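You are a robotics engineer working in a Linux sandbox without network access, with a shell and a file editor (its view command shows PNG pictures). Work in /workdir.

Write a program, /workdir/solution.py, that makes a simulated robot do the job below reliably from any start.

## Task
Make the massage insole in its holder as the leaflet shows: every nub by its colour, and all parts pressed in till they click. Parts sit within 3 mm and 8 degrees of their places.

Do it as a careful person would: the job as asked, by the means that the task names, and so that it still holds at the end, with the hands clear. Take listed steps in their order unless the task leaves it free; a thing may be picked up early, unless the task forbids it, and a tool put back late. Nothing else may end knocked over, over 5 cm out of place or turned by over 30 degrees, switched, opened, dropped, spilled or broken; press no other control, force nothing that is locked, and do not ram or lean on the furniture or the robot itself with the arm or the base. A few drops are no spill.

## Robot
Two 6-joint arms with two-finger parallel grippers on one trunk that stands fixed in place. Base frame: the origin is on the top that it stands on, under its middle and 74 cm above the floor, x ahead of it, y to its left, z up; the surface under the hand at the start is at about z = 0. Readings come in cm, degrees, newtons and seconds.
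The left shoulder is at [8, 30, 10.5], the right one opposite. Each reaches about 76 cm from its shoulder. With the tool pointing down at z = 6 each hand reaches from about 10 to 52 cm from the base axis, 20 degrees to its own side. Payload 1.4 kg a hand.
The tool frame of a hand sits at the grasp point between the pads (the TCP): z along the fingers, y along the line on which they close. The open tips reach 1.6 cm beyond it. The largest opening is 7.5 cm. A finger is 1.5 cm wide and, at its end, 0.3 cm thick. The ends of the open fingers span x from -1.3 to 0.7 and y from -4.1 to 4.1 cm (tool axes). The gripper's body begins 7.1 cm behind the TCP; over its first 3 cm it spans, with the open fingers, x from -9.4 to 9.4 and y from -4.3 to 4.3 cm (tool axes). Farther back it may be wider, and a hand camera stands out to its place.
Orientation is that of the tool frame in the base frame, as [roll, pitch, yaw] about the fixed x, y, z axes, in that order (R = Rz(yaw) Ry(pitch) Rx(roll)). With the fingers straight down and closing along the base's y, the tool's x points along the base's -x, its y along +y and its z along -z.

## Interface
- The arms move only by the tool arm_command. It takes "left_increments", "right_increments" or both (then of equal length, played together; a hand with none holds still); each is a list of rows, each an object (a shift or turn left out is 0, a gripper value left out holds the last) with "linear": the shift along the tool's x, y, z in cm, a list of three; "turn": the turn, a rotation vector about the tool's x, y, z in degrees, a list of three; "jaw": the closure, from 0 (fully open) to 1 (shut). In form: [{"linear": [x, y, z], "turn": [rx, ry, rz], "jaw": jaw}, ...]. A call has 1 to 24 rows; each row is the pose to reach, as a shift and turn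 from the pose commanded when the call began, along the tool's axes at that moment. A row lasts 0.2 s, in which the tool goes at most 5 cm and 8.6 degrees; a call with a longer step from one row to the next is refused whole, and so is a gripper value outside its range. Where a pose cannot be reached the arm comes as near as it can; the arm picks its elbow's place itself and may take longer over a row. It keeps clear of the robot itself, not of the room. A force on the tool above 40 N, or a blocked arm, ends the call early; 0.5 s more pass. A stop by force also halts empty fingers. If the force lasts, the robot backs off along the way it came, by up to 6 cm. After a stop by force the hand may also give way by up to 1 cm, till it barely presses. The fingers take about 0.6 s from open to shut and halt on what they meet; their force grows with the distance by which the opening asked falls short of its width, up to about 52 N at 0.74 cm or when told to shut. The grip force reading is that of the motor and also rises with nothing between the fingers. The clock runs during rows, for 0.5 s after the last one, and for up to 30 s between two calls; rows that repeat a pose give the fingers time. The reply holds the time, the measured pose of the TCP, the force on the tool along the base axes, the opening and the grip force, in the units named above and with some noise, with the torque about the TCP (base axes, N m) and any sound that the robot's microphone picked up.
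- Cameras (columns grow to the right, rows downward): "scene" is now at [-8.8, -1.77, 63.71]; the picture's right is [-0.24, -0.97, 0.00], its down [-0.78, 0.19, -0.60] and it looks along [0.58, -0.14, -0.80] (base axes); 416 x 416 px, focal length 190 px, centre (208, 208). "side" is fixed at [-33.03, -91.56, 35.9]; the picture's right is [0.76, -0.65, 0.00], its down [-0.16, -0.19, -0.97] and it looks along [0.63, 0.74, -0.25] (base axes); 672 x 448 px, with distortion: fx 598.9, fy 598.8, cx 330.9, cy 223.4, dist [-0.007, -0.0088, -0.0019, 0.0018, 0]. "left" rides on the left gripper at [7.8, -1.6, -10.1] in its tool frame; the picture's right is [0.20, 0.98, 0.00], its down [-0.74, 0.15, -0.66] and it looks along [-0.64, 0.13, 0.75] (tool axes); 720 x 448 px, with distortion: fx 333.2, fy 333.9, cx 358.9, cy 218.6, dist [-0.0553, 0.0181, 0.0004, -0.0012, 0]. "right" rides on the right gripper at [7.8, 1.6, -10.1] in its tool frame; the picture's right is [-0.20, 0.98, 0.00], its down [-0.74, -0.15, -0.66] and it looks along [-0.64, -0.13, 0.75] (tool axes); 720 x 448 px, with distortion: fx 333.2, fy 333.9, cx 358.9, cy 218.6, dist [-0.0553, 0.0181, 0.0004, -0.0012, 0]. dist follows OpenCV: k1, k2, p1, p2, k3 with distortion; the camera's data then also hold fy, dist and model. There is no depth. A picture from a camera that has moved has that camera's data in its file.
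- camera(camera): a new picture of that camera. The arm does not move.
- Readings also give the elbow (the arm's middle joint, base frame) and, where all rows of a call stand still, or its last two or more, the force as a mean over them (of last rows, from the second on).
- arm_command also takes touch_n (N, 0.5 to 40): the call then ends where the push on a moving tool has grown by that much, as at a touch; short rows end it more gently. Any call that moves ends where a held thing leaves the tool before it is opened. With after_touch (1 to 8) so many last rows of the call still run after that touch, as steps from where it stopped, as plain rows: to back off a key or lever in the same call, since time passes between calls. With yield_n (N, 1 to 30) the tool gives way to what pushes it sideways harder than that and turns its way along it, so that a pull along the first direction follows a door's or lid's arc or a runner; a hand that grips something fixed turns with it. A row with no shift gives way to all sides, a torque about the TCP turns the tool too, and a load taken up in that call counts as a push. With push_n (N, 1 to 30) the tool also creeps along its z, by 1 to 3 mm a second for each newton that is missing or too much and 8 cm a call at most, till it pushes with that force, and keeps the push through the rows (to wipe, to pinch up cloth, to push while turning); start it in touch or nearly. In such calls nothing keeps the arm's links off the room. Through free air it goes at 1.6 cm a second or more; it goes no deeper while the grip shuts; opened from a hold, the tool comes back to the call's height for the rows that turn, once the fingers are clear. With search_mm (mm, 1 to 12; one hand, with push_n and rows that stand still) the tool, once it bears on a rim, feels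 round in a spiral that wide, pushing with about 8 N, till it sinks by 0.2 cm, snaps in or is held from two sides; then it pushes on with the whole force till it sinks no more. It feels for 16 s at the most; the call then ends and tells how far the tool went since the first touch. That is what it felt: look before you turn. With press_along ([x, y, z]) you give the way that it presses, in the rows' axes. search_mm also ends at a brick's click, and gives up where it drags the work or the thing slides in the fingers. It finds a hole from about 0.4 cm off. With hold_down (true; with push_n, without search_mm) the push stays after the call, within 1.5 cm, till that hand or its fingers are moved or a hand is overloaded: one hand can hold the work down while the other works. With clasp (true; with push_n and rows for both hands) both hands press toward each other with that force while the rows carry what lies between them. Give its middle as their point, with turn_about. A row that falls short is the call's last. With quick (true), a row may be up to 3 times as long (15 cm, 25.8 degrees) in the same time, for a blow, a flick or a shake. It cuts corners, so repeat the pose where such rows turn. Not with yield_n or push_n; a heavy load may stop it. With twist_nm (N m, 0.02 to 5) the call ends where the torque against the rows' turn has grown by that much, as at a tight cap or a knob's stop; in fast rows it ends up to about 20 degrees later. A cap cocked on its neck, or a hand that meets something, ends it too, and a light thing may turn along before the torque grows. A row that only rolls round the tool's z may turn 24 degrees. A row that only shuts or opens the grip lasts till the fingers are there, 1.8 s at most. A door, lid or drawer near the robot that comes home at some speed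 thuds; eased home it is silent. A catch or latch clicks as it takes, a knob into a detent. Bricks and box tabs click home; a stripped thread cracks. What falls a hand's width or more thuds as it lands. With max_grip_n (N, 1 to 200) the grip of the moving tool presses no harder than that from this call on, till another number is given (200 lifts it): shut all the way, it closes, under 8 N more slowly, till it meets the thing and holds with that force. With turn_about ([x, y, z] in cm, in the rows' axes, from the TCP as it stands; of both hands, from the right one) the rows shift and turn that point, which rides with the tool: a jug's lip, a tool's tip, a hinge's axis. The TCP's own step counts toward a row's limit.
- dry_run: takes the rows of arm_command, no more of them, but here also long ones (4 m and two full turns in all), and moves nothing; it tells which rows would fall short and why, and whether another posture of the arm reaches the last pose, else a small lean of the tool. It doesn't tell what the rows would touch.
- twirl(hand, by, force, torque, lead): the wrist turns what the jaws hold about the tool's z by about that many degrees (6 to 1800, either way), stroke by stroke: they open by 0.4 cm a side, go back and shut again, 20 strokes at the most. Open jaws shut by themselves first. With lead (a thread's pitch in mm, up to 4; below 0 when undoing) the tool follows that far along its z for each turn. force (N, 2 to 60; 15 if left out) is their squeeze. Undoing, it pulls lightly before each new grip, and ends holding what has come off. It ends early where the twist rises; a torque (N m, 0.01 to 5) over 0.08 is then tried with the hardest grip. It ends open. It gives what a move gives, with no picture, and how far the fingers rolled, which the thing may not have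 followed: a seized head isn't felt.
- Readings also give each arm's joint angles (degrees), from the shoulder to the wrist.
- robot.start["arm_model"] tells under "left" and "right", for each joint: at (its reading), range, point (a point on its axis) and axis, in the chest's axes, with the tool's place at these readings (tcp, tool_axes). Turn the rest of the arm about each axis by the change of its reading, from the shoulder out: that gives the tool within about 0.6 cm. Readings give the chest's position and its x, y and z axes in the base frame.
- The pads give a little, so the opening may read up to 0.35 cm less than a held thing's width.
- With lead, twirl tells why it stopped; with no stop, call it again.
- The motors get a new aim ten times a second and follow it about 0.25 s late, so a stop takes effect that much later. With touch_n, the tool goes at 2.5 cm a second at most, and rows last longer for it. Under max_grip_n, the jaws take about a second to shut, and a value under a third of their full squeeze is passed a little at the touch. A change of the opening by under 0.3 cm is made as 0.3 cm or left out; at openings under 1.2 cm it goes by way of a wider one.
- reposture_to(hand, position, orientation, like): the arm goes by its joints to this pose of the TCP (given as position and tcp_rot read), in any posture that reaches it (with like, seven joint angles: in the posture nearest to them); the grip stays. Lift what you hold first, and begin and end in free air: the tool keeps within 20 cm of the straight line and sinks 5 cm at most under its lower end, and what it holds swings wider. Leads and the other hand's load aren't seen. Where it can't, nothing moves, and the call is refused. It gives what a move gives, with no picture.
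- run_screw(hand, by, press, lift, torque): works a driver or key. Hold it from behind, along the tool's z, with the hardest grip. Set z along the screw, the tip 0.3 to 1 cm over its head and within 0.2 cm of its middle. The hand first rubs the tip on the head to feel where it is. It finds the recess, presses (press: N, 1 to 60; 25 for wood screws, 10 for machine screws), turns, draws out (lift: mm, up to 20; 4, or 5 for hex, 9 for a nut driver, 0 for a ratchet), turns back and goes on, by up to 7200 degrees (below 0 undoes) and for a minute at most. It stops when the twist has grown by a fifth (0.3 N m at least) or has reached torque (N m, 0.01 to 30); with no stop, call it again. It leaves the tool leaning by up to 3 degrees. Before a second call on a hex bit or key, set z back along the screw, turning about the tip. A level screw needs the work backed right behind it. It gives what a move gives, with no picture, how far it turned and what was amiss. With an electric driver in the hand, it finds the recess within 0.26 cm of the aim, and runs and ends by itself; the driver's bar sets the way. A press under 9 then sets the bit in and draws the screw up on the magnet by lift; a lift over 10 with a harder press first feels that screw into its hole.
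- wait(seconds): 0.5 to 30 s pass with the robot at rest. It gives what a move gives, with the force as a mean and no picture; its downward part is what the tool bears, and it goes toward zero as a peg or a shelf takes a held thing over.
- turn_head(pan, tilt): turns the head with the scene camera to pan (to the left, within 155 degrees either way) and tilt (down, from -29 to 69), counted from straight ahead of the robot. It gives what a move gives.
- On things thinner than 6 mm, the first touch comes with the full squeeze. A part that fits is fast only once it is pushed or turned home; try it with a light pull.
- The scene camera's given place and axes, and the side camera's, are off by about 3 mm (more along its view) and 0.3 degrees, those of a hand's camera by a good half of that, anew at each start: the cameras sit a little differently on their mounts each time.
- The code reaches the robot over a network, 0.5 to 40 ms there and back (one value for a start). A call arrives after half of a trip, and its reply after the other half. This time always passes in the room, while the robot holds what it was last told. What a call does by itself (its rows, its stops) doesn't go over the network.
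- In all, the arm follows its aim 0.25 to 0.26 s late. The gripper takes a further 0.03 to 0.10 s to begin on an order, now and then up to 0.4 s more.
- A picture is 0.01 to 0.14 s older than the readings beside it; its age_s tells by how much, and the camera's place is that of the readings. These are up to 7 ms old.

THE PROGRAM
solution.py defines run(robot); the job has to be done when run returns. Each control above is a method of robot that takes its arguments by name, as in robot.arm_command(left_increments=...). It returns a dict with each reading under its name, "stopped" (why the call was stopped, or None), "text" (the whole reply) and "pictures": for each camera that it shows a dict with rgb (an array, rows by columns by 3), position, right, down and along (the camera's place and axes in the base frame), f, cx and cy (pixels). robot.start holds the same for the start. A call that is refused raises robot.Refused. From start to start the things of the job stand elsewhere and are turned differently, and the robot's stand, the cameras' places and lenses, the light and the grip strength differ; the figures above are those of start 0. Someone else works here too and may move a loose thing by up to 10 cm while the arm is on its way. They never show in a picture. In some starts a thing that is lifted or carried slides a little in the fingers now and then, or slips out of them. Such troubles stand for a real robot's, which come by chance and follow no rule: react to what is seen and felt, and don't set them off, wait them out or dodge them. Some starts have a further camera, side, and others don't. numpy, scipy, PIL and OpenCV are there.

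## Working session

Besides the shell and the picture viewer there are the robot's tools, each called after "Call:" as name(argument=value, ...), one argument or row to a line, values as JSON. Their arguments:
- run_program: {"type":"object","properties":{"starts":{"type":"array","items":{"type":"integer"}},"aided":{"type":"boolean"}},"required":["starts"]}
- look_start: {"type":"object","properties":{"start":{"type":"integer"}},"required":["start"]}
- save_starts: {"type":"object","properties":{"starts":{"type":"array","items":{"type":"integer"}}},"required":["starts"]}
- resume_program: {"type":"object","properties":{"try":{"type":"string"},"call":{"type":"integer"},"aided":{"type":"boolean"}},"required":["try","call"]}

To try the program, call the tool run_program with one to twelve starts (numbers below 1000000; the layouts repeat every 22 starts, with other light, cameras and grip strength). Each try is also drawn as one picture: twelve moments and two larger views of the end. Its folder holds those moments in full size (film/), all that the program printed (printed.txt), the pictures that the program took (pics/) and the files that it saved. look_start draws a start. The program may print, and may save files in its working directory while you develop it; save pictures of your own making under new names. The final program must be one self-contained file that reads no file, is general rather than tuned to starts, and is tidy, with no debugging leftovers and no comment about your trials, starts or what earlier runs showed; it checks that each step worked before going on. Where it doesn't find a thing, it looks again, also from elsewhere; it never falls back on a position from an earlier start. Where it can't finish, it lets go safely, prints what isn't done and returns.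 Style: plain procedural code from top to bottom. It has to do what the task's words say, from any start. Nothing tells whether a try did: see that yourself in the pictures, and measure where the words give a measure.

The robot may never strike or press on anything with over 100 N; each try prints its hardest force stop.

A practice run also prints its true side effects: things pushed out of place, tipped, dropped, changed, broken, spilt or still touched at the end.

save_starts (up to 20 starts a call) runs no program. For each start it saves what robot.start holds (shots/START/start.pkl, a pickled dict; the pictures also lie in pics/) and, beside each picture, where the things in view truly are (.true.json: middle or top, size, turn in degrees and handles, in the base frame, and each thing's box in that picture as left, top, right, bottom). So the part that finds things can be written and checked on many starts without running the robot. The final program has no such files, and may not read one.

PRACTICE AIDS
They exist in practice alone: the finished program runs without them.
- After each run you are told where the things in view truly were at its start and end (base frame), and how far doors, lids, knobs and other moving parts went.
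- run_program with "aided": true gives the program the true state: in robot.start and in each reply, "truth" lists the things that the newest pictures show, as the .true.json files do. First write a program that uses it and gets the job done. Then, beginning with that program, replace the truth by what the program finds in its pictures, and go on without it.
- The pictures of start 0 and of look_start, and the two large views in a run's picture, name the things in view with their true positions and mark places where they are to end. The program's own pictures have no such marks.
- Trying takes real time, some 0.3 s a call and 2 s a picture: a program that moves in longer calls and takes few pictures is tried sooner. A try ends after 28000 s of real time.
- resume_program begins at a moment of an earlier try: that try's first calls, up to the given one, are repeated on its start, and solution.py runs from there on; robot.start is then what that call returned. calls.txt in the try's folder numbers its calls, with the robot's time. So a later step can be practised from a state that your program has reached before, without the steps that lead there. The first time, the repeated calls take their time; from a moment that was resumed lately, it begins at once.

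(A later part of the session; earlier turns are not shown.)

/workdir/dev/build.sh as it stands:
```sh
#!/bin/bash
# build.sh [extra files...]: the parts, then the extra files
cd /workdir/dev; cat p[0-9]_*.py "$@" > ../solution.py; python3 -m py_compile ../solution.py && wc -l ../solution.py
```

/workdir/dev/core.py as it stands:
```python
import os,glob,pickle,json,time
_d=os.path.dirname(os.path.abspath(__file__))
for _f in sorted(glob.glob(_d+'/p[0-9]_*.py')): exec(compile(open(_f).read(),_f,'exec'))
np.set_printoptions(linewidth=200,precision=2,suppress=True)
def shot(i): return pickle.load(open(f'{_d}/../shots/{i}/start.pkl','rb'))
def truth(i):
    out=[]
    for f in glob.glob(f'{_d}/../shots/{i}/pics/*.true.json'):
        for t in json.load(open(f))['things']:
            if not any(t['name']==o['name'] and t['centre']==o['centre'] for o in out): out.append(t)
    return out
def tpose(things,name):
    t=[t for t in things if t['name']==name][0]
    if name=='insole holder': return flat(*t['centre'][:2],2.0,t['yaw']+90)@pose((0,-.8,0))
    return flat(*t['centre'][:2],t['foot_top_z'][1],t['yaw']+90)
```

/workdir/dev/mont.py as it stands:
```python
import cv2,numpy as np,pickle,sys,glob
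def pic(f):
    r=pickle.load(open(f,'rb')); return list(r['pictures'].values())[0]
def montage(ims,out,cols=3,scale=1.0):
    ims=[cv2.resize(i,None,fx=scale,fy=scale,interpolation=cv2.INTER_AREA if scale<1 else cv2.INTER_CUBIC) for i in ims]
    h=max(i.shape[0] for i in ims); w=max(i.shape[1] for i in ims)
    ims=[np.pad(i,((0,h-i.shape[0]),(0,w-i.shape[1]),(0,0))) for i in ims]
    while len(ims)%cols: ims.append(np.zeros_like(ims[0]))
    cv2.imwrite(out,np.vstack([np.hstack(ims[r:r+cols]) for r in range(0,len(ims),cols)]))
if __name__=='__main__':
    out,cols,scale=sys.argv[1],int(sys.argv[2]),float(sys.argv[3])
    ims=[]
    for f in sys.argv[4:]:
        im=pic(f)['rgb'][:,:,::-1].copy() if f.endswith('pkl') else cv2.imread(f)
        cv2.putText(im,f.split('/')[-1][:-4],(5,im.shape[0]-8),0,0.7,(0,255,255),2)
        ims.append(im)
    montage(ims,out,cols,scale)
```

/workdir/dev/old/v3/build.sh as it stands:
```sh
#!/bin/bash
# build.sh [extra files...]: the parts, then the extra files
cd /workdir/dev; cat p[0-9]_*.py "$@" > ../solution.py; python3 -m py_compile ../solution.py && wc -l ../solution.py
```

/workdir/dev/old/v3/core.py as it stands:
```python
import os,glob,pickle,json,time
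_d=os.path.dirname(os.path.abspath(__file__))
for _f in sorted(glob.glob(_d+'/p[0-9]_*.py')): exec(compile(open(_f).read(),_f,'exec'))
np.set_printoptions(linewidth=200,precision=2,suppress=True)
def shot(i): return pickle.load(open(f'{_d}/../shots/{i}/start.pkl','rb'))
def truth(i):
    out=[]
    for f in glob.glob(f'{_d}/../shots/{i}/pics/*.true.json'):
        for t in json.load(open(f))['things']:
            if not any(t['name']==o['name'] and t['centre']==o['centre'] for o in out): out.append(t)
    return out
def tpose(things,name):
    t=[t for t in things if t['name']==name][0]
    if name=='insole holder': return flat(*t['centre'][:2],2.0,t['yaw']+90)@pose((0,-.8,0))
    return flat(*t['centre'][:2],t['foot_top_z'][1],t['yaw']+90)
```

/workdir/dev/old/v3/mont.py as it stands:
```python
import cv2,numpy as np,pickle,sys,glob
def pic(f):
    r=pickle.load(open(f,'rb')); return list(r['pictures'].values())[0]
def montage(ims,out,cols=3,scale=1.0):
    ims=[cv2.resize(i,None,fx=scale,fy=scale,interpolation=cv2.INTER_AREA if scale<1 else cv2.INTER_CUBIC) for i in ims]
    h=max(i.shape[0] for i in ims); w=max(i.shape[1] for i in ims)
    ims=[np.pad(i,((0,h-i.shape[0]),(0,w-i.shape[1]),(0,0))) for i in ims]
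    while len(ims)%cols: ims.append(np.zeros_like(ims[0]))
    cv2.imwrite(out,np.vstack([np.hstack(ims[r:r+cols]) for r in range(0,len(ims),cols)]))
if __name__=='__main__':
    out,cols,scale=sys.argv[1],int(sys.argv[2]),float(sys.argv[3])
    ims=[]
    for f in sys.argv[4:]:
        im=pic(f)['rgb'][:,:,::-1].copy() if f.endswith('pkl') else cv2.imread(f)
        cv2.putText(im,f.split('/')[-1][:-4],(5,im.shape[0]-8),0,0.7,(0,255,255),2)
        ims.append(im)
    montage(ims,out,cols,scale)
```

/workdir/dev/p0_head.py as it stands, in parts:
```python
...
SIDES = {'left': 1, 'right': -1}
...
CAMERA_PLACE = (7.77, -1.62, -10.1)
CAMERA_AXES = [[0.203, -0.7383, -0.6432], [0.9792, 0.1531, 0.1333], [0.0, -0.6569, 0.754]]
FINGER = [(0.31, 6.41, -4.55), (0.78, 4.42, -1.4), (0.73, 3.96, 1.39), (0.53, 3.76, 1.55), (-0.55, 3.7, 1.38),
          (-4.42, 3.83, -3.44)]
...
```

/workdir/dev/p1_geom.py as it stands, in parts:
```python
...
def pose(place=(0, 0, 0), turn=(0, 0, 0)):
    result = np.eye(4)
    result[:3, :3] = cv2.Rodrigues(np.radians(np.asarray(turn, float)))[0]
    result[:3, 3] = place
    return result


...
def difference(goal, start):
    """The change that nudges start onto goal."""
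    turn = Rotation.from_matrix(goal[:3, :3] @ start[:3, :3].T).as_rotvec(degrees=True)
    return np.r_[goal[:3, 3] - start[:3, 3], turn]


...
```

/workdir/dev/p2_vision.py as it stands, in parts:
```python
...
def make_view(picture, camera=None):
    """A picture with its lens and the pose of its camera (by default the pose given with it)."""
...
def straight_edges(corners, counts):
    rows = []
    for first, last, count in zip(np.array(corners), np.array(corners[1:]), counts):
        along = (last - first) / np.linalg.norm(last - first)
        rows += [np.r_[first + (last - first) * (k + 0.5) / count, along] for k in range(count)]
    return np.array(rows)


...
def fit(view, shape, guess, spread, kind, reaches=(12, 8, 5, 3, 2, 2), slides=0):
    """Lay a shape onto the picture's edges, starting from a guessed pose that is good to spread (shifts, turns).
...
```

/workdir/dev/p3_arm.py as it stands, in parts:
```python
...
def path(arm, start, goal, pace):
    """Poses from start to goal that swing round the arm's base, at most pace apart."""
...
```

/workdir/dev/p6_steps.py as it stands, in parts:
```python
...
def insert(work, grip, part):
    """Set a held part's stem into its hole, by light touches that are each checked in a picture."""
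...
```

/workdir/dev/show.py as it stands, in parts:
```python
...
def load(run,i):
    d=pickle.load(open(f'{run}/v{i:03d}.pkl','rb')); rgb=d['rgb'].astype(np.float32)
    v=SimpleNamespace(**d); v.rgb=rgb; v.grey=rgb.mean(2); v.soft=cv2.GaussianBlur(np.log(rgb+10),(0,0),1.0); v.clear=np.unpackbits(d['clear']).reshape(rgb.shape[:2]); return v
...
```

View /workdir/runs/031_start65/film.png

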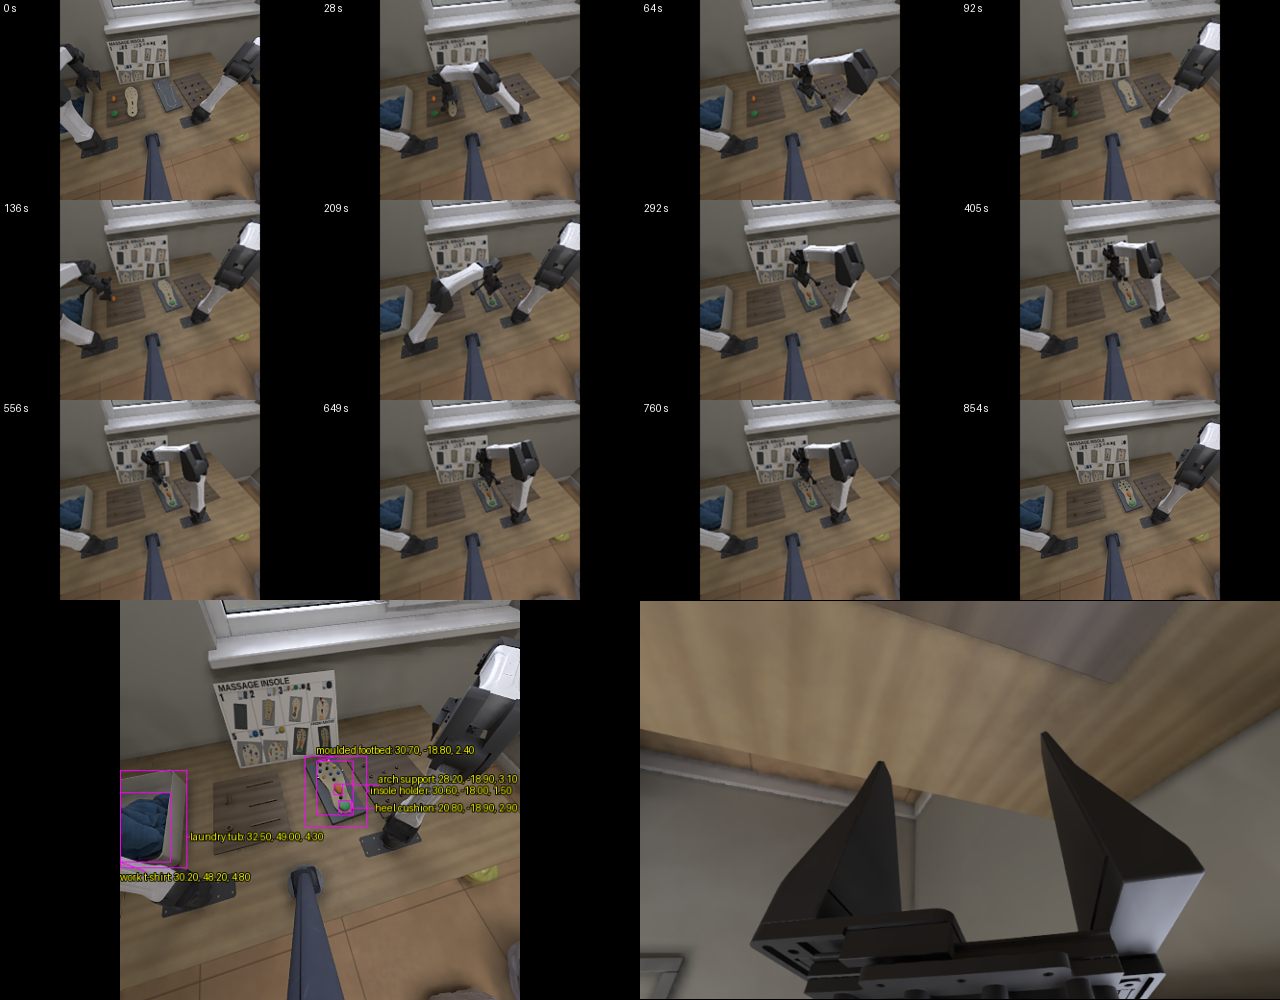

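```bash
cd /workdir; ls runs/031_start65/pics | head -5; ls runs/031_start65/pics/*.png | wc -l; ls runs/031_start64/pics/*.png | wc -l; cat dev/show.py; awk '{printf "%s:%s:%s ", $1,$2,substr($4,1,3)}' runs/031_start65/calls.txt | sed 's/:arm//g' | fold -w 200 | head -60
```

```text
000_left.json
000_left.png
000_right.json
000_right.png
000_scene.json
124
76
import sys,os
from core import *
from mont import montage
def load(run,i):
    d=pickle.load(open(f'{run}/v{i:03d}.pkl','rb')); rgb=d['rgb'].astype(np.float32)
    v=SimpleNamespace(**d); v.rgb=rgb; v.grey=rgb.mean(2); v.soft=cv2.GaussianBlur(np.log(rgb+10),(0,0),1.0); v.clear=np.unpackbits(d['clear']).reshape(rgb.shape[:2]); return v
def draw(run,i,zoom=1,crop=None,marks=True):
    v=load(run,i); im=v.rgb.astype(np.uint8)[:,:,::-1].copy()
    g=min(2.0,150/np.percentile(im,90)); im=np.clip(im*max(g,1),0,255).astype(np.uint8)
    x0,y0,x1,y1=crop or (0,0,im.shape[1],im.shape[0])
    im=cv2.resize(im[y0:y1,x0:x1],None,fx=zoom,fy=zoom,interpolation=cv2.INTER_CUBIC)
    f=f'{run}/v{i:03d}.fits'; k=0
    if marks and os.path.exists(f):
        f=open(f,'rb')
        while True:
            try: px=pickle.load(f)
            except EOFError: break
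            for p in px: cv2.circle(im,tuple((((p-(x0,y0)+.5)*zoom-.5)*16).astype(int).tolist()),12,[(0,0,255),(0,255,0),(255,0,255),(255,255,0)][k%4],-1,cv2.LINE_AA,4)
            k+=1
    cv2.putText(im,str(i),(5,im.shape[0]-8),0,0.7,(0,255,255),2); return im
if __name__=='__main__':
    # show.py run cols zoom crop|- idx...
    run=sorted(glob.glob(f'/workdir/runs/{sys.argv[1]}*'))[-1]; crop=None if sys.argv[4]=='-' else (240,60,480,260) if sys.argv[4]=='tip' else tuple(map(int,sys.argv[4].split(',')))
    montage([draw(run,int(i.rstrip('n')),float(sys.argv[3]),crop,not i.endswith('n')) for i in sys.argv[5:]],'/workdir/tmp/a.png',int(sys.argv[2]))
1:0.8:rep 2:0.8:cam 3:2.0 4:4.8 5:5.5:rep 6:5.5:cam 7:6.5 8:9.2 9:9.2:cam 10:10.0:cam 11:13.8 12:13.8:cam 13:16.5 14:16.5:cam 15:20.1 16:20.8 17:20.8:cam 18:22.2 19:22.9 20:23.9 21:23.9:cam 22:26.8 23
:28.2 24:29.5 25:31.6 26:31.6:cam 27:33.1 28:33.8 29:33.8:cam 30:35.5 31:36.4 32:37.9 33:39.8 34:39.8:cam 35:43.2 36:43.3:cam 37:46.0 38:47.3 39:47.3:cam 40:48.8 41:49.6 42:50.5 43:50.5:cam 44:52.2 45
:53.5 46:57.6 47:57.6:cam 48:59.9 49:61.8 50:61.8:cam 51:64.1 52:65.2 53:66.1 54:67.6 55:69.8 56:73.9 57:79.3 58:81.2 59:81.9 60:81.9:cam 61:86.0 62:86.0:cam 63:90.6 64:91.8 65:91.8:cam 66:93.2 67:93.
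2:cam 68:94.6 69:95.9 70:96.6 71:100.8 72:101.5 73:101.5:cam 74:103.7 75:105.4 76:107.2 77:108.9 78:110.8 79:110.8:cam 80:113.1 81:114.2 82:115.9 83:117.4 84:120.0 85:120.0:cam 86:121.4 87:123.3 88:12
5.4 89:126.5 90:127.2 91:128.1 92:132.2 93:132.2:cam 94:135.9 95:136.6 96:136.6:cam 97:138.2 98:138.2:cam 99:139.6 100:140.9 101:141.6 102:144.3 103:145.2 104:145.9:rep 105:150.0 106:150.0:cam 107:153
.7 108:153.8:cam 109:156.1 110:156.1:cam 111:166.9 112:167.6 113:167.6:cam 114:171.5 115:171.5:cam 116:173.9 117:173.9:cam 118:186.9 119:186.9:cam 120:187.8 121:187.8:cam 122:189.3 123:190.9 124:192.2
 125:192.9 126:196.8 127:197.6 128:197.6:cam 129:199.8 130:201.8 131:203.5 132:205.2 133:207.2 134:207.2:cam 135:209.4 136:211.1 137:212.9 138:214.6 139:216.5 140:216.5:cam 141:218.9 142:220.6 143:222
.5 144:222.6:cam 145:225.0 146:226.7 147:228.4 148:230.4 149:230.4:cam 150:232.7 151:234.5 152:236.4 153:238.1 154:240.0 155:240.0:cam 156:242.3 157:244.1 158:245.8 159:247.7 160:247.7:cam 161:248.8 1
62:248.8:cam 163:251.0 164:252.7 165:254.7 166:254.7:cam 167:257.0 168:258.7 169:260.6 170:260.6:cam 171:262.9 172:264.2 173:265.1 174:266.7 175:268.5 176:269.3:rep 177:274.7 178:277.4 179:279.6 180:2
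81.1 181:281.1:cam 182:282.5 183:282.5:cam 184:284.0 185:284.7 186:286.0 187:286.0:cam 188:287.6 189:288.9 190:292.0 191:292.7 192:292.7:cam 193:294.9 194:296.7 195:298.4 196:300.1 197:302.0 198:302.0
:cam 199:304.2 200:305.4 201:306.5 202:308.0 203:311.9 204:313.2 205:313.2:cam 206:314.6 207:315.4 208:316.7 209:316.7:cam 210:318.2 211:319.6 212:322.5 213:323.2 214:323.2:cam 215:325.6 216:327.3 217
:329.0 218:331.0 219:331.0:cam 220:333.2 221:334.9 222:336.7 223:338.4 224:340.4 225:340.4:cam 226:342.7 227:344.4 228:346.1 229:347.9 230:349.8 231:349.8:cam 232:352.1 233:353.8 234:355.6 235:357.5 2
36:357.5:cam 237:359.8 238:360.9 239:362.1 240:363.6 241:365.0 242:365.0:cam 243:366.4 244:367.1 245:368.4 246:370.4 247:372.5 248:373.6 249:374.3 250:377.4 251:378.1 252:378.1:cam 253:379.9 254:380.6
 255:381.9 256:381.9:cam 257:383.5 258:384.8 259:387.1 260:387.1:cam 261:389.5 262:391.2 263:393.2 264:393.2:cam 265:395.6 266:397.3 267:399.0 268:400.8 269:402.7 270:402.7:cam 271:405.0 272:406.7 273
:408.5 274:410.2 275:412.1 276:412.1:cam 277:414.4 278:416.1 279:417.9 280:419.8 281:419.8:cam 282:422.1 283:423.2 284:424.5 285:426.1 286:427.0 287:427.0:cam 288:428.4 289:429.1 290:430.4 291:431.1 2
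92:432.5 293:434.4 294:436.6 295:437.7 296:438.5 297:442.7 298:443.9 299:443.9:cam 300:445.7 301:446.4 302:447.4 303:447.4:cam 304:449.0 305:450.3 306:453.2 307:453.2:cam 308:455.6 309:457.3 310:459.3
 311:459.3:cam 312:461.5 313:463.3 314:465.2 315:465.2:cam 316:467.5 317:469.2 318:471.0 319:472.7 320:474.6 321:474.6:cam 322:477.0 323:478.7 324:480.5 325:482.2 326:484.1 327:484.1:cam 328:486.4 329
:488.2 330:489.9 331:491.7 332:493.6 333:493.6:cam 334:495.9 335:497.0 336:497.9 337:499.4 338:500.4 339:500.4:cam 340:501.8 341:502.5 342:503.8 343:504.5 344:505.9 345:507.8 346:509.9 347:511.0 348:5
11.8 349:515.4 350:516.1 351:516.1:cam 352:517.8 353:518.5 354:519.9 355:519.9:cam 356:521.4 357:522.7 358:523.4 359:526.6 360:527.5 361:527.5:cam 362:529.8 363:531.6 364:533.3 365:535.0 366:537.0 367
:537.0:cam 368:539.2 369:540.9 370:542.8 371:544.5 372:546.4 373:546.4:cam 374:548.7 375:550.4 376:552.1 377:554.1 378:554.1:cam 379:556.3 380:558.1 381:559.8 382:561.5 383:563.5 384:563.5:cam 385:565
.7 386:566.8 387:567.7 388:569.3 389:570.2 390:570.2:cam 391:571.7 392:572.4 393:573.7 394:575.6 395:577.8 396:578.9 397:579.6 398:585.7 399:586.9 400:586.9:cam 401:589.0 402:589.0:cam 403:590.6 404:5
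90.6:cam 405:593.6 406:595.2 407:600.1 408:600.1:cam 409:602.3 410:604.1 411:605.8 412:607.5 413:609.5 414:609.5:cam 415:611.8 416:613.5 417:615.2 418:617.0 419:618.9 420:618.9:cam 421:621.2 422:623.0
 423:624.7 424:626.6 425:626.6:cam 426:629.0 427:630.7 428:632.5 429:634.4 430:634.4:cam 431:636.7 432:637.8 433:638.7 434:640.2 435:641.2 436:641.2:cam 437:642.6 438:643.4 439:644.3 440:646.2 441:648
.3 442:649.5 443:650.2 444:655.5 445:656.7 446:656.7:cam 447:658.3 448:658.3:cam 449:659.8 450:661.1 451:666.3 452:666.3:cam 453:668.5 454:670.2 455:672.1 456:672.1:cam 457:674.4 458:676.1 459:678.0 4
60:678.0:cam 461:680.3 462:682.0 463:683.7 464:685.7 465:685.7:cam 466:687.9 467:689.6 468:691.4 469:693.1 470:695.0 471:695.0:cam 472:697.3 473:698.4 474:699.6 475:701.1 476:702.1 477:702.1:cam 478:7
03.5 479:704.5 480:705.8 481:706.5 482:707.4 483:709.3 484:711.5 485:712.6 486:713.3 487:717.1 488:717.8 489:717.8:cam 490:719.2 491:719.2:cam 492:720.6 493:721.4 494:722.3 495:722.3:cam 496:724.0 497
:725.3 498:728.0 499:728.7 500:728.8:cam 501:731.0 502:732.8 503:734.7 504:734.7:cam 505:737.0 506:738.7 507:740.6 508:740.6:cam 509:742.9 510:744.6 511:746.6 512:746.6:cam 513:748.9 514:750.6 515:752
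.3 516:754.1 517:756.0 518:756.0:cam 519:758.2 520:760.0 521:761.9 522:761.9:cam 523:764.2 524:765.9 525:767.6 526:769.5 527:769.5:cam 528:771.8 529:772.9 530:775.0 531:776.5 532:777.9 533:777.9:cam 5
34:779.3 535:780.0 536:780.9 537:782.9 538:785.0 539:786.1 540:787.0 541:789.8 542:791.0 543:791.0:cam 544:792.7 545:792.7:cam 546:794.1 547:794.9 548:796.2 549:796.2:cam 550:797.7 551:799.0 552:799.7
 553:801.8 554:802.5 555:802.5:cam 556:804.8 557:806.5 558:808.3 559:810.2 560:810.2:cam 561:812.5 562:814.3 563:816.2 564:816.2:cam 565:818.5 566:820.2 567:822.2 568:822.2:cam 569:824.4 570:826.2 571
:827.9 572:829.7 573:831.6 574:831.6:cam 575:833.9 576:835.0 577:836.2 578:837.7 579:838.7 580:838.7:cam 581:840.1 582:840.8 583:842.1 584:844.1 585:846.2 586:847.3 587:848.0 588:848.8 589:850.5 590:8
50.5:cam 591:854.2 
```

```bash
cd /workdir; ls runs/031_start65/pics/*.png | sed 's/.*\///' | tr '\n' ' ' | fold -w 200; cat dev/mont.py
```

```text
000_left.png 000_right.png 000_scene.png 000_side.png 002_left.png 007_right.png 010_scene.png 011_scene.png 013_right.png 016_right.png 019_right.png 024_right.png 030_right.png 034_right.png 040_rig
ht.png 042_right.png 046_right.png 050_right.png 056_right.png 059_right.png 072_left.png 075_left.png 079_left.png 081_left.png 088_left.png 095_left.png 103_left.png 112_left.png 116_left.png 118_le
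ft.png 127_left.png 130_left.png 132_left.png 136_left.png 138_left.png 140_left.png 143_left.png 145_left.png 153_left.png 159_left.png 166_left.png 171_left.png 176_left.png 183_left.png 189_left.pn
g 191_left.png 195_left.png 200_left.png 212_right.png 214_right.png 218_right.png 224_right.png 230_right.png 238_right.png 242_right.png 247_right.png 253_right.png 259_right.png 266_right.png 271_r
ight.png 278_right.png 288_right.png 292_right.png 297_right.png 301_right.png 307_right.png 314_right.png 319_right.png 326_right.png 338_right.png 342_right.png 347_right.png 351_right.png 355_right
.png 362_right.png 368_right.png 374_right.png 381_right.png 393_right.png 397_right.png 404_right.png 410_right.png 416_right.png 421_right.png 428_right.png 434_right.png 445_right.png 447_right.png
 449_right.png 453_right.png 459_right.png 466_right.png 471_right.png 476_right.png 482_right.png 493_right.png 495_right.png 499_right.png 503_right.png 507_right.png 513_right.png 519_right.png 525
_right.png 537_right.png 539_right.png 544_right.png 549_right.png 553_right.png 557_right.png 561_right.png 567_right.png 572_right.png 577_right.png 583_right.png 593_right.png 595_right.png 599_rig
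ht.png 606_right.png 611_right.png 615_right.png 619_right.png 625_right.png 631_right.png 642_right.png import cv2,numpy as np,pickle,sys,glob
def pic(f):
    r=pickle.load(open(f,'rb')); return list(r['pictures'].values())[0]
def montage(ims,out,cols=3,scale=1.0):
    ims=[cv2.resize(i,None,fx=scale,fy=scale,interpolation=cv2.INTER_AREA if scale<1 else cv2.INTER_CUBIC) for i in ims]
    h=max(i.shape[0] for i in ims); w=max(i.shape[1] for i in ims)
    ims=[np.pad(i,((0,h-i.shape[0]),(0,w-i.shape[1]),(0,0))) for i in ims]
    while len(ims)%cols: ims.append(np.zeros_like(ims[0]))
    cv2.imwrite(out,np.vstack([np.hstack(ims[r:r+cols]) for r in range(0,len(ims),cols)]))
if __name__=='__main__':
    out,cols,scale=sys.argv[1],int(sys.argv[2]),float(sys.argv[3])
    ims=[]
    for f in sys.argv[4:]:
        im=pic(f)['rgb'][:,:,::-1].copy() if f.endswith('pkl') else cv2.imread(f)
        cv2.putText(im,f.split('/')[-1][:-4],(5,im.shape[0]-8),0,0.7,(0,255,255),2)
        ims.append(im)
    montage(ims,out,cols,scale)
```

```bash
cd /workdir/runs/031_start65/pics; python3 /workdir/dev/mont.py /workdir/tmp/a.png 3 0.7 112_left.png 116_left.png 118_left.png 127_left.png 130_left.png 132_left.png 136_left.png 138_left.png 140_left.png 143_left.png 145_left.png 153_left.png
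```

```text
(no output)
```

View /workdir/tmp/a.png

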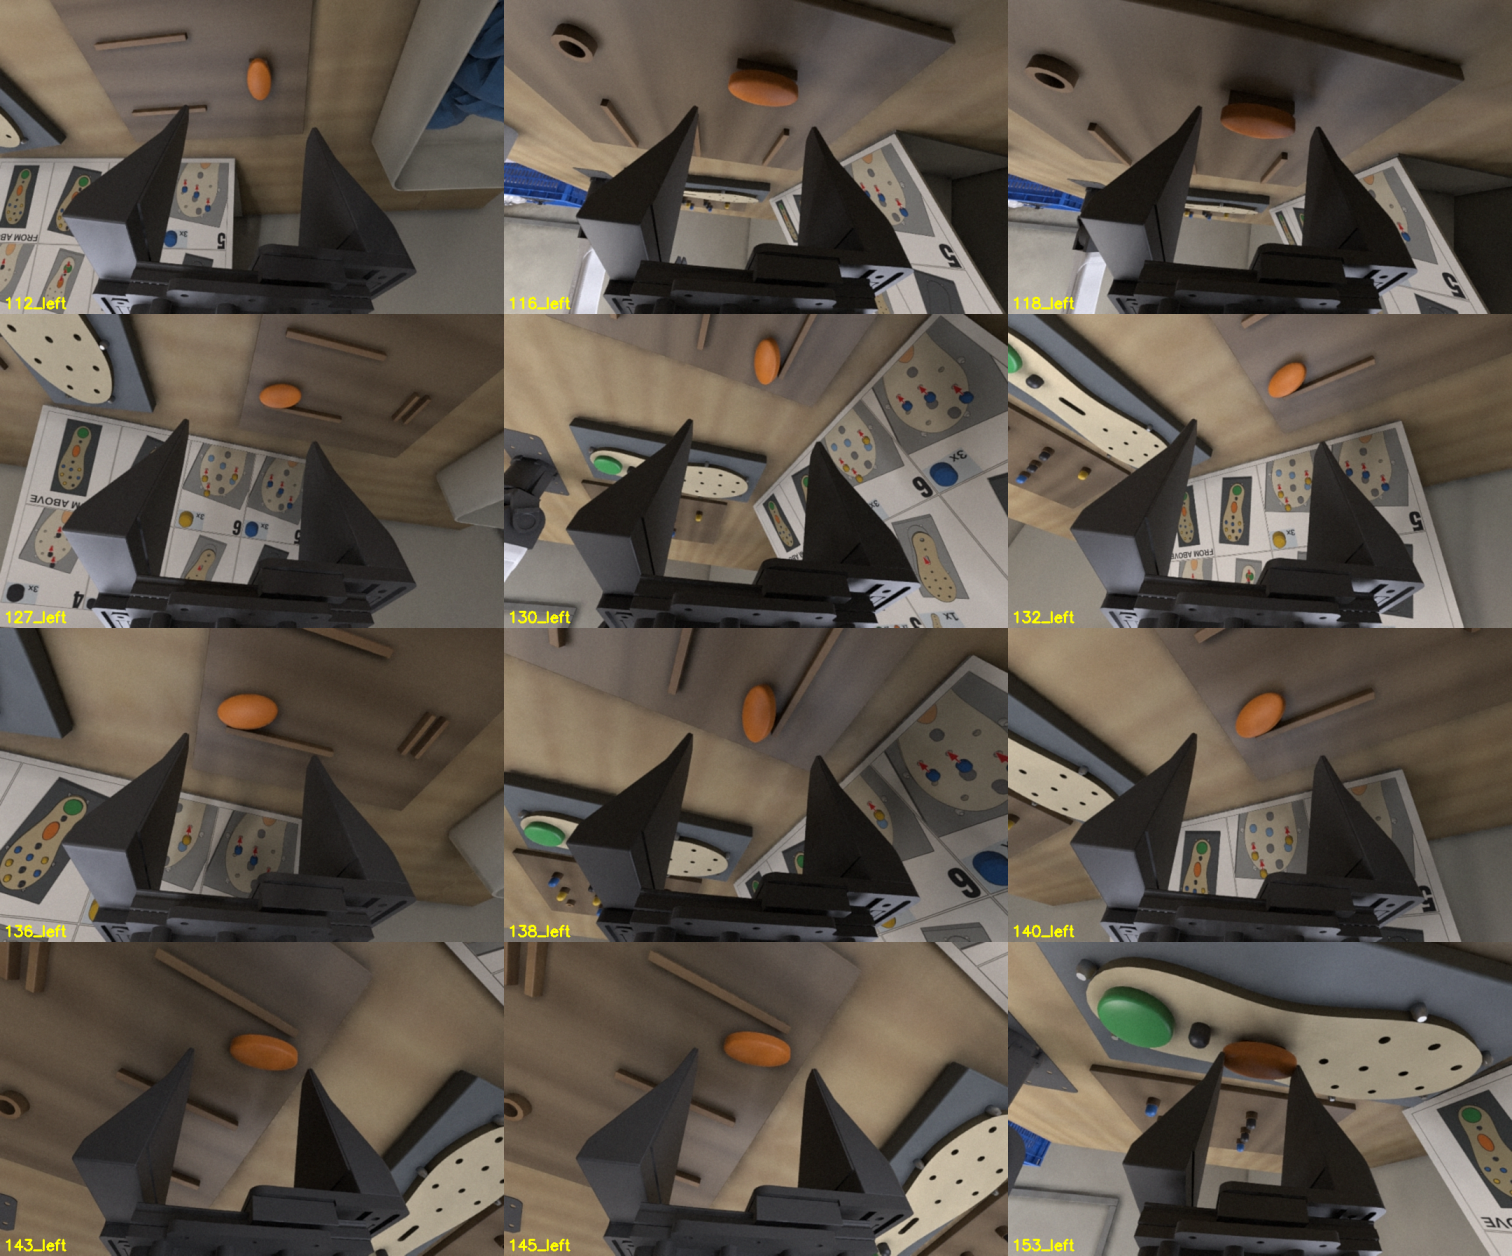

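```bash
cd /workdir/runs/031_start65/pics; python3 - <<'E'
import cv2,sys
sys.path.insert(0,'/workdir/dev')
from mont import montage
ims=[]
for n in [351,355,362,368,374,381,404,410,416,421,428,434,453,459,466,471,476,482]:
    im=cv2.imread(f'{n}_right.png')[80:220,260:460].copy()
    im=cv2.resize(im,None,fx=1.3,fy=1.3,interpolation=cv2.INTER_CUBIC)
    cv2.putText(im,str(n),(5,im.shape[0]-8),0,0.6,(0,255,255),2); ims.append(im)
montage(ims,'/workdir/tmp/a.png',6)
E
```

```text
(no output)
```

View /workdir/tmp/a.png

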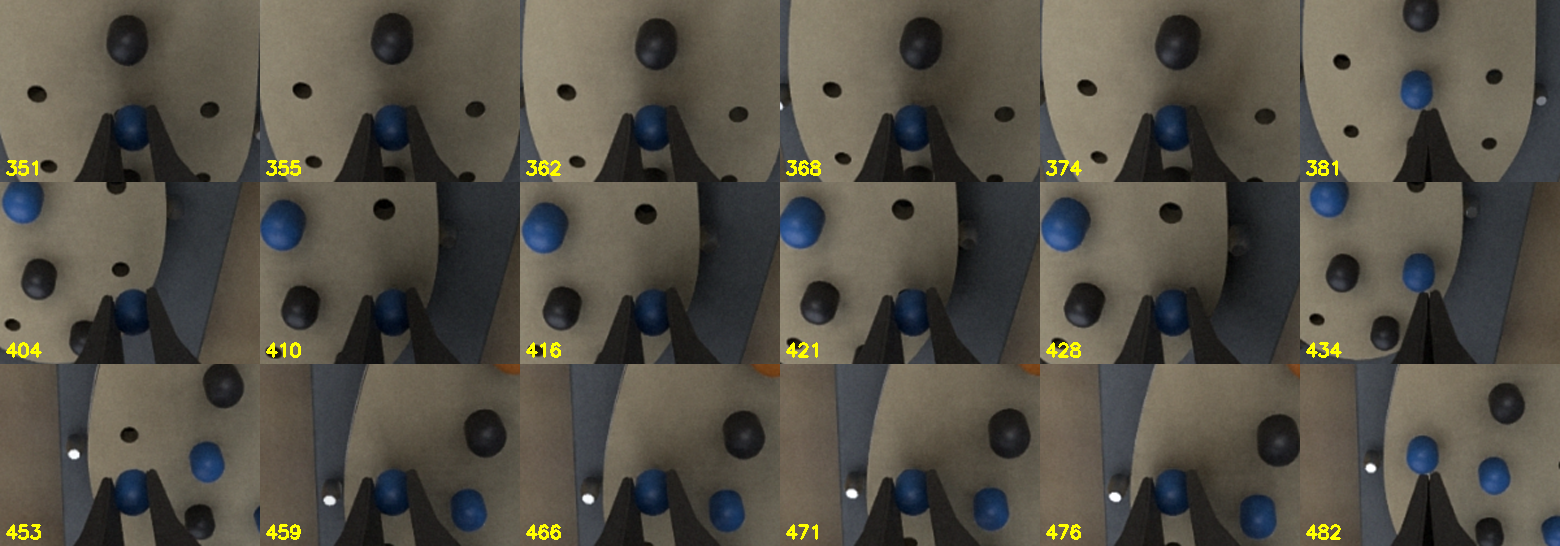

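```bash
cd /workdir/dev; cp ../solution.py old/solution_031.py; ./build.sh tail.py; cat tail.py; cat sum.py; grep -n "#DBG" p*.py | cut -c1-220
```

```text
1501 ../solution.py


# ================================================================ development logging
import pickle as _pickle, time as _time, sys
np.set_printoptions(linewidth=200, precision=2, suppress=True)
_log = open('log.txt', 'w', buffering=1)
_count = [0]
def say(*a):
    print(*a, file=_log)
_send, _fit, _look, _learn = send, fit, look, learn
_calls = [0]
def send(arm, aims, jaw=None, **options):
    r = _send(arm, aims, jaw, **options)
    t = r['text']
    extra = [l for l in t.split('\n') if not l.startswith(('left_', 'right_', 'chest', 'head', 'time', 'truth', 'left joints allow', 'right joints allow'))]
    say('  send t=%.1f' % r['time'], arm.name, len(aims), jaw if jaw is None else round(jaw, 2), options or '', 'at', hand(arm)[:3, 3], 'slack', arm.aim - arm.joints, 'F', r[arm.name + '_contact_force'], 'gap', arm.gap, r[arm.name + '_finger_force'], r['stopped'] or '', ' | '.join(extra)[:400])
    return r
def look(arm):
    v = _look(arm)
    _count[0] += 1
    v.index = _count[0]
    _pickle.dump(dict(rgb=v.rgb.astype(np.uint8), camera=v.camera, clear=np.packbits(v.clear), focal=v.focal, centre=v.centre, dist=v.dist, hand=hand(arm), gap=arm.gap, name=arm.name, joints=arm.joints, offsets=arm.offsets), open('v%03d.pkl' % v.index, 'wb'))
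    say('LOOK', v.index, arm.name)
    return v
def fit(view, shape, guess, spread, kind, *a, **k):
    r = _fit(view, shape, guess, spread, kind, *a, **k)
    if sys._getframe(1).f_code.co_name == '<listcomp>' and sys._getframe(2).f_code.co_name == 'fit_loose' or sys._getframe(1).f_code.co_name == 'fit_loose': return r
    say('  fit', getattr(view, 'index', '-'), kind, 'n', r.count, 'share %.2f' % r.share, 'at', r.pose[:3, 3], 'yaw %.1f slant %.1f' % (yaw_of(r.pose), slant_of(r.pose)), 'moved', difference(r.pose, guess), 'sd', np.sqrt(np.diag(r.covariance)))
    if hasattr(view, 'index'):
        c = np.vstack(shape(apply(np.linalg.inv(r.pose), view.camera[:3, 3])))
        px = project(view, apply(r.pose, c[:, :3]))
        _pickle.dump(px[in_sight(view, px)], open('v%03d.fits' % view.index, 'ab'))
    return r
def learn(arm, found, z):
    local = np.linalg.inv(hand(arm)) @ found.pose
    _learn(arm, found, z); p = hand(arm) @ local
    say('  learn', arm.name, arm.offsets, 'left over z %.2f slant %.2f' % (p[2, 3] - z, slant_of(p)))
_run = run
def run(robot):
    try:
        _run(robot)
    except Exception:
        import traceback; say(traceback.format_exc()); print(traceback.format_exc()[-200:])
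import sys,glob,re
for run in sorted(glob.glob(f'/workdir/runs/{sys.argv[1]}*'),key=lambda r:int(r.split('start')[1])):
    out=[]; t=0; looks=0; cur=None
    for l in open(run+'/log.txt'):
        m=re.match(r'  send t=(\S+)',l)
        if m: t=float(m[1])
        if l.startswith('LOOK'): looks+=1
        if l.startswith('INSTALL'): out.append('| '+l.split()[1][:4]+':')
        if l.startswith('plan'): out.append('u' if 'upending' in l else 's' if 'shifting' in l else 'p')
        if l.startswith('poise'): out.append('.')
        if l.startswith('miss'): out.append(re.search(r' (\d+) \[',l)[1])
        if l.startswith('bed miss'): out.append('b')
        if l.startswith('pressed'): out.append('+' if 'True' in l else '-')
        if l.startswith('on top'): out.append('T+' if 'True' in l else 'T-')
        if l.startswith('bed lies'): out.append(l[8:].strip())
        if l.startswith('scan'): out.append('S')
        if l.startswith('NOTE'): out.append('<'+l[5:].strip()+'>')
        if 'stopped' in l: out.append('<STOP>')
        if 'heard' in l and not re.search(r'heard: snap\s*$',l): out.append('<'+l[l.index('heard'):].strip()[:30]+'>')
        if l.startswith('<run_path>') or re.match(r'\w*(Error|Refused)',l): out.append(' !! '+l.strip())
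    print(run.split('/')[-1],'t=%.0f'%t,'looks',looks,''.join(out).replace('|',' |'))
p3_arm.py:202:        say('poise short', short, 'height %.2f' % (-short[0] * rise))  #DBG
p4_things.py:53:                say('NOTE moved', thing.name, difference(found.pose, last)[:2])  #DBG
p4_things.py:70:        say('survey', thing.name, '%.2f' % score, place[:3, 3], '%.0f' % yaw_of(place))  #DBG
p4_things.py:126:    say('scan', part.name, np.array([option.score for option in found]), apply(best_of(found).pose, (0, 0, MIDDLE)), 'slant %.0f heading %.0f' % (slant_of(best_of(found).pose), heading_of(best_of(found).
p5_grips.py:120:    say('plan', part.name, grip.way, grip.arm.name, 'score %.1f' % grip.score, 'tilt %.0f' % (180 - slant_of(source @ grip.taking)), 'joints', inverse(grip.arm.side, source @ grip.taking), inverse(grip.ar
p5_grips.py:181:            say('held', grip.held[:3, 3], 'wanted', np.linalg.inv(grip.taking)[:3, 3])  #DBG
p5_grips.py:186:        say('NOTE bad grip', arm.gap)  #DBG
p5_grips.py:208:        if np.linalg.norm(difference(found.pose, grip.held)[:3]) > 0.2 or found is fits[1]: say('NOTE slid', found is fits[1], difference(found.pose, grip.held))  #DBG
p5_grips.py:210:    else: say('NOTE lost in hand')  #DBG
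p6_steps.py:29:        say('bed miss', miss)  #DBG
p6_steps.py:45:    say('bed lies', np.abs(miss).max(0))  #DBG
p6_steps.py:58:            say('NOTE lost at', place)  #DBG
p6_steps.py:81:            say('miss', part.name, touches, miss, 'in tool', miss[:3] @ hand(arm)[:3, :3], 'held', grip.held[:3, 3])  #DBG
p6_steps.py:124:        say('on top', force, arm.clicked)  #DBG
p6_steps.py:193:    say('pressed', part.name, arm.clicked)  #DBG
p6_steps.py:199:    say('INSTALL', part.name)  #DBG
p6_steps.py:210:            say('NOTE lost at', place)  #DBG
p6_steps.py:316:        say('NOTE stopped', trouble)  #DBG
```

Call:
run_program(
  starts=[65],
)

```text
start 65: the program ran to its end; ended at 477 s after 337 calls; force stops 0; side effects: none; picture: runs/032_start65/film.png
truly, at the start (base frame, cm): insole holder middle [30.6, -18.0, 1.5], turned -84.0 degrees; moulded footbed middle [31.1, 7.7, 2.1], turned -90.0 degrees; heel cushion middle [24.0, 20.5, 1.9], turned -90.0 degrees; arch support middle [36.0, 20.5, 2.1], turned -90.0 degrees; black massage nub middle [25.6, -34.7, 2.1], turned -84.0 degrees; yellow massage nub middle [37.5, -33.3, 2.1], turned -84.0 degrees; blue massage nub middle [19.6, -35.3, 2.1], turned -84.0 degrees; black massage nub middle [32.2, -40.0, 2.1], turned -84.0 degrees; yellow massage nub middle [26.3, -40.6, 2.1], turned -84.0 degrees; yellow massage nub middle [20.3, -41.3, 2.1], turned -84.0 degrees; blue massage nub middle [32.9, -45.9, 2.1], turned -84.0 degrees; blue massage nub middle [26.9, -46.6, 2.1], turned -84.0 degrees; black massage nub middle [21.0, -47.2, 2.1], turned -84.0 degrees; black massage nub middle [31.6, -34.0, 2.1], turned -84.0 degrees; footbed board middle [31.0, 13.5, 0.9], turned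 -90.0 degrees; work t-shirt middle [30.2, 48.2, 4.8], its own corners (two of the hem, then the upper outer ends) [[31.1, 38.8, 0.8], [28.3, 49.2, 0.6], [43.1, 40.1, 1.6], [24.3, 41.3, 0.5]], the middle of its top edge [33.5, 59.2, 0.8], 12% lying open
truly, at the end (base frame, cm): insole holder middle [30.6, -18.0, 1.5], turned -84.0 degrees; moulded footbed middle [30.8, -18.7, 2.4], turned -84.0 degrees; heel cushion middle [20.9, -18.8, 2.9], turned -95.0 degrees; arch support middle [28.3, -18.9, 3.1], turned -84.0 degrees; black massage nub middle [38.6, -17.8, 3.1], turned -24.0 degrees; yellow massage nub middle [41.3, -18.9, 3.1], turned -54.0 degrees; blue massage nub middle [35.2, -21.4, 3.1], turned 21.0 degrees; black massage nub middle [32.6, -18.7, 3.1], turned -23.0 degrees; yellow massage nub middle [38.4, -20.9, 3.1], turned -39.0 degrees; yellow massage nub middle [34.8, -15.5, 3.1], turned 36.0 degrees; blue massage nub middle [37.9, -14.9, 3.1], turned -39.0 degrees; blue massage nub middle [35.6, -18.4, 3.1], turned -24.0 degrees; black massage nub middle [24.4, -18.6, 3.1], turned 6.0 degrees; black massage nub middle [41.2, -15.9, 3.1], turned -54.0 degrees; work t-shirt middle [30.2, 48.2, 4.8], its own corners (two of the hem, then the upper outer ends) [[31.1, 38.8, 0.8], [28.3, 49.2, 0.6], [43.1, 40.1, 1.6], [24.3, 41.3, 0.5]], the middle of its top edge [33.5, 59.2, 0.8], 12% lying open; laundry tub middle [32.5, 49.0, 4.3], turned 0.0 degrees
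```

```bash
cd /workdir/dev; python3 sum.py 032 | sed 's/\.//g'; head -12 ../runs/032_start65/log.txt | cut -c1-250; cat ../runs/031_start65/pics/007_right.json; ls ../runs/032_start65/pics | head -20; cat core.py
```

```text
032_start65 t=477 looks 72 pppbbbbbb[012 022 031] | blac:pp01+ | heel:ppp<slid True [ -016   004   008   033  -032 -1026]>01<slid True [ 004 -005 -008 -022  037 -754]>23-T+ | arch:pp01+ | blac:pp01+ | blac:p01+ | blac:p01+ | blue:pp01+ | blue:p01+ | blue:pp01+ | yell:p01+ | yell:p01+ | yell:pp01+[068 016 033]
  fit - dark n 92 share 0.90 at [-0.11 -0.03  0.23] yaw 0.0 slant 0.1 moved [-0.11 -0.03  0.23 -0.02  0.12  0.02] sd [0.01 0.01 0.01 0.12 0.12 0.13]
  send t=2.0 left 2 None  at [39.62 29.4  16.86] slack [-0.23 -0.55  0.42 -0.37 -0.25 -0.21] F [2.3, 0.8, 2.0] gap 7.5 0.3  
  send t=4.8 left 11 None  at [25.03 53.08 18.97] slack [-0.17 -0.43  0.54 -0.62 -0.2  -0.18] F [2.0, 0.5, 1.4] gap 7.5 0.1  
  fit - dark n 90 share 0.88 at [-0.02  0.14  0.23] yaw -0.1 slant 0.0 moved [-0.02  0.14  0.23  0.02 -0.01 -0.07] sd [0.01 0.01 0.01 0.12 0.12 0.12]
  send t=6.5 right 2 None  at [ 19.04 -63.    16.54] slack [ 0.05 -1.28 -0.6   0.6   0.25  0.04] F [2.3, -3.8, 0.5] gap 7.5 0.1  
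  send t=9.3 right 11 None  at [ 25.35 -52.96  18.84] slack [-0.01 -0.61  0.43 -0.33  0.08  0.1 ] F [2.8, -3.6, 3.6] gap 7.5 0.1  
survey holder 0.86 [ 31.33 -19.33   2.  ] 6
survey footbed 1.00 [31.67  7.33  2.5 ] 0
survey nub board 0.90 [ 26.25 -40.25   1.8 ] 6
survey heel cushion 0.91 [24.4 20.   1.8] 0
survey arch support 0.75 [36.4 20.2  1.8] 0
plan footbed upright right score 13.3 tilt 0 joints [55.45 42.54 66.8  70.66 90.   65.85] [ 22.31   3.67 121.11  55.22  90.    26.71]
{"position": [11.2, -61.12, 21.7], "right": [0.2079, 0.978, -0.0152], "down": [0.7403, -0.1471, 0.6559], "along": [0.6393, -0.1476, -0.7546], "f": 333.2, "cx": 358.9, "cy": 218.6, "fy": 333.9, "dist": [-0.0553, 0.0181, 0.0004, -0.0012, 0], "model": "radial", "age_s": 0.036}000_left.json
000_left.png
000_right.json
000_right.png
000_scene.json
000_scene.png
000_side.json
000_side.png
002_left.json
002_left.png
007_right.json
007_right.png
010_scene.json
010_scene.png
011_scene.json
011_scene.png
013_right.json
013_right.png
016_right.json
016_right.png
import os,glob,pickle,json,time
_d=os.path.dirname(os.path.abspath(__file__))
for _f in sorted(glob.glob(_d+'/p[0-9]_*.py')): exec(compile(open(_f).read(),_f,'exec'))
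np.set_printoptions(linewidth=200,precision=2,suppress=True)
def shot(i): return pickle.load(open(f'{_d}/../shots/{i}/start.pkl','rb'))
def truth(i):
    out=[]
    for f in glob.glob(f'{_d}/../shots/{i}/pics/*.true.json'):
        for t in json.load(open(f))['things']:
            if not any(t['name']==o['name'] and t['centre']==o['centre'] for o in out): out.append(t)
    return out
def tpose(things,name):
    t=[t for t in things if t['name']==name][0]
    if name=='insole holder': return flat(*t['centre'][:2],2.0,t['yaw']+90)@pose((0,-.8,0))
    return flat(*t['centre'][:2],t['foot_top_z'][1],t['yaw']+90)
```

```bash
cd /workdir/dev; cat > cal65.py <<'E'
from core import *
import sys
def picture(f):
    d=json.load(open(f[:-4]+'.json')); d['rgb']=cv2.imread(f)[:,:,::-1].copy(); return d
def mount(side):
    m = pose(np.multiply(CAMERA_PLACE, (1, side, 1)))
    mirror = [[side, 1, 1], [1, side, side], [side, 1, 1]]
    m[:3, :3] = Rotation.from_matrix(np.multiply(CAMERA_AXES, mirror)).as_matrix(); return m
def cal(f,side):
    view=make_view(picture(f),mount(side))
    contours = [straight_edges(np.multiply(FINGER, (1, s, 1))[::s], [12, 12, 3, 4, 20][::s]) for s in (1, -1)]
    found = fit(view, lambda eye: contours, np.eye(4), [0.2] * 6, 'dark')
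    return found,view,contours
if __name__=='__main__':
  for run in sorted(glob.glob('/workdir/runs/03[12]_*')):
    out=run.split('/')[-1]
    for name,side in SIDES.items():
        f=sorted(glob.glob(f'{run}/pics/0*_{name}.png'))[1]
        r=cal(f,side)[0]
        out+=f'  {f[-13:-4]} n {r.count} share {r.share:.2f} {difference(r.pose,np.eye(4))}'
    print(out)
E
python3 cal65.py
```

```text
031_start56  /002_left n 89 share 0.87 [ 0.32 -0.21 -0.17  0.01  0.    0.08]  007_right n 93 share 0.91 [-0.06 -0.01 -0.08  0.24 -0.05 -0.18]
031_start57  /002_left n 91 share 0.89 [-0.2  -0.04 -0.23 -0.08  0.07  0.07]  007_right n 91 share 0.89 [ 0.2   0.12 -0.1  -0.02 -0.03  0.04]
031_start58  /002_left n 86 share 0.84 [ 0.08 -0.05 -0.08 -0.1   0.05  0.12]  007_right n 93 share 0.91 [-0.32  0.06  0.06  0.16  0.12 -0.02]
031_start59  /002_left n 91 share 0.89 [ 0.12  0.02  0.22  0.   -0.04  0.06]  007_right n 91 share 0.89 [-0.06 -0.02  0.09  0.11  0.06 -0.09]
031_start60  /002_left n 91 share 0.89 [-0.16  0.04  0.19 -0.17  0.06  0.13]  007_right n 92 share 0.90 [-0.31 -0.01  0.13  0.23  0.05 -0.05]
031_start61  /002_left n 92 share 0.90 [-0.25  0.01  0.2  -0.07 -0.06  0.16]  007_right n 89 share 0.87 [-0.03  0.07 -0.05  0.17  0.04 -0.02]
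031_start62  /002_left n 90 share 0.88 [-0.22 -0.02  0.3  -0.14  0.11  0.16]  007_right n 91 share 0.89 [ 0.08  0.14 -0.09  0.19  0.11 -0.11]
031_start63  /002_left n 92 share 0.90 [-0.06 -0.04  0.22 -0.19  0.16  0.17]  007_right n 90 share 0.88 [-0.08 -0.01  0.16  0.17 -0.03 -0.13]
031_start64  /002_left n 92 share 0.90 [-0.07 -0.04  0.22 -0.02 -0.04  0.15]  007_right n 89 share 0.87 [-0.07  0.16 -0.14  0.06  0.09  0.01]
031_start65  /002_left n 92 share 0.90 [-0.11 -0.03  0.23 -0.02  0.12  0.02]  007_right n 90 share 0.88 [-0.02  0.14  0.23  0.02 -0.01 -0.07]
031_start66  /002_left n 91 share 0.89 [ 0.12 -0.23 -0.   -0.13  0.08  0.21]  007_right n 90 share 0.88 [-0.21 -0.04  0.09  0.2   0.07 -0.18]
031_start67  /002_left n 90 share 0.88 [ 0.26  0.08 -0.14  0.02 -0.24  0.1 ]  007_right n 91 share 0.89 [ 0.26 -0.13 -0.07  0.21  0.01 -0.12]
032_start65  /002_left n 92 share 0.90 [-0.11 -0.03  0.23 -0.02  0.12  0.02]  007_right n 90 share 0.88 [-0.02  0.14  0.23  0.02 -0.01 -0.07]
```

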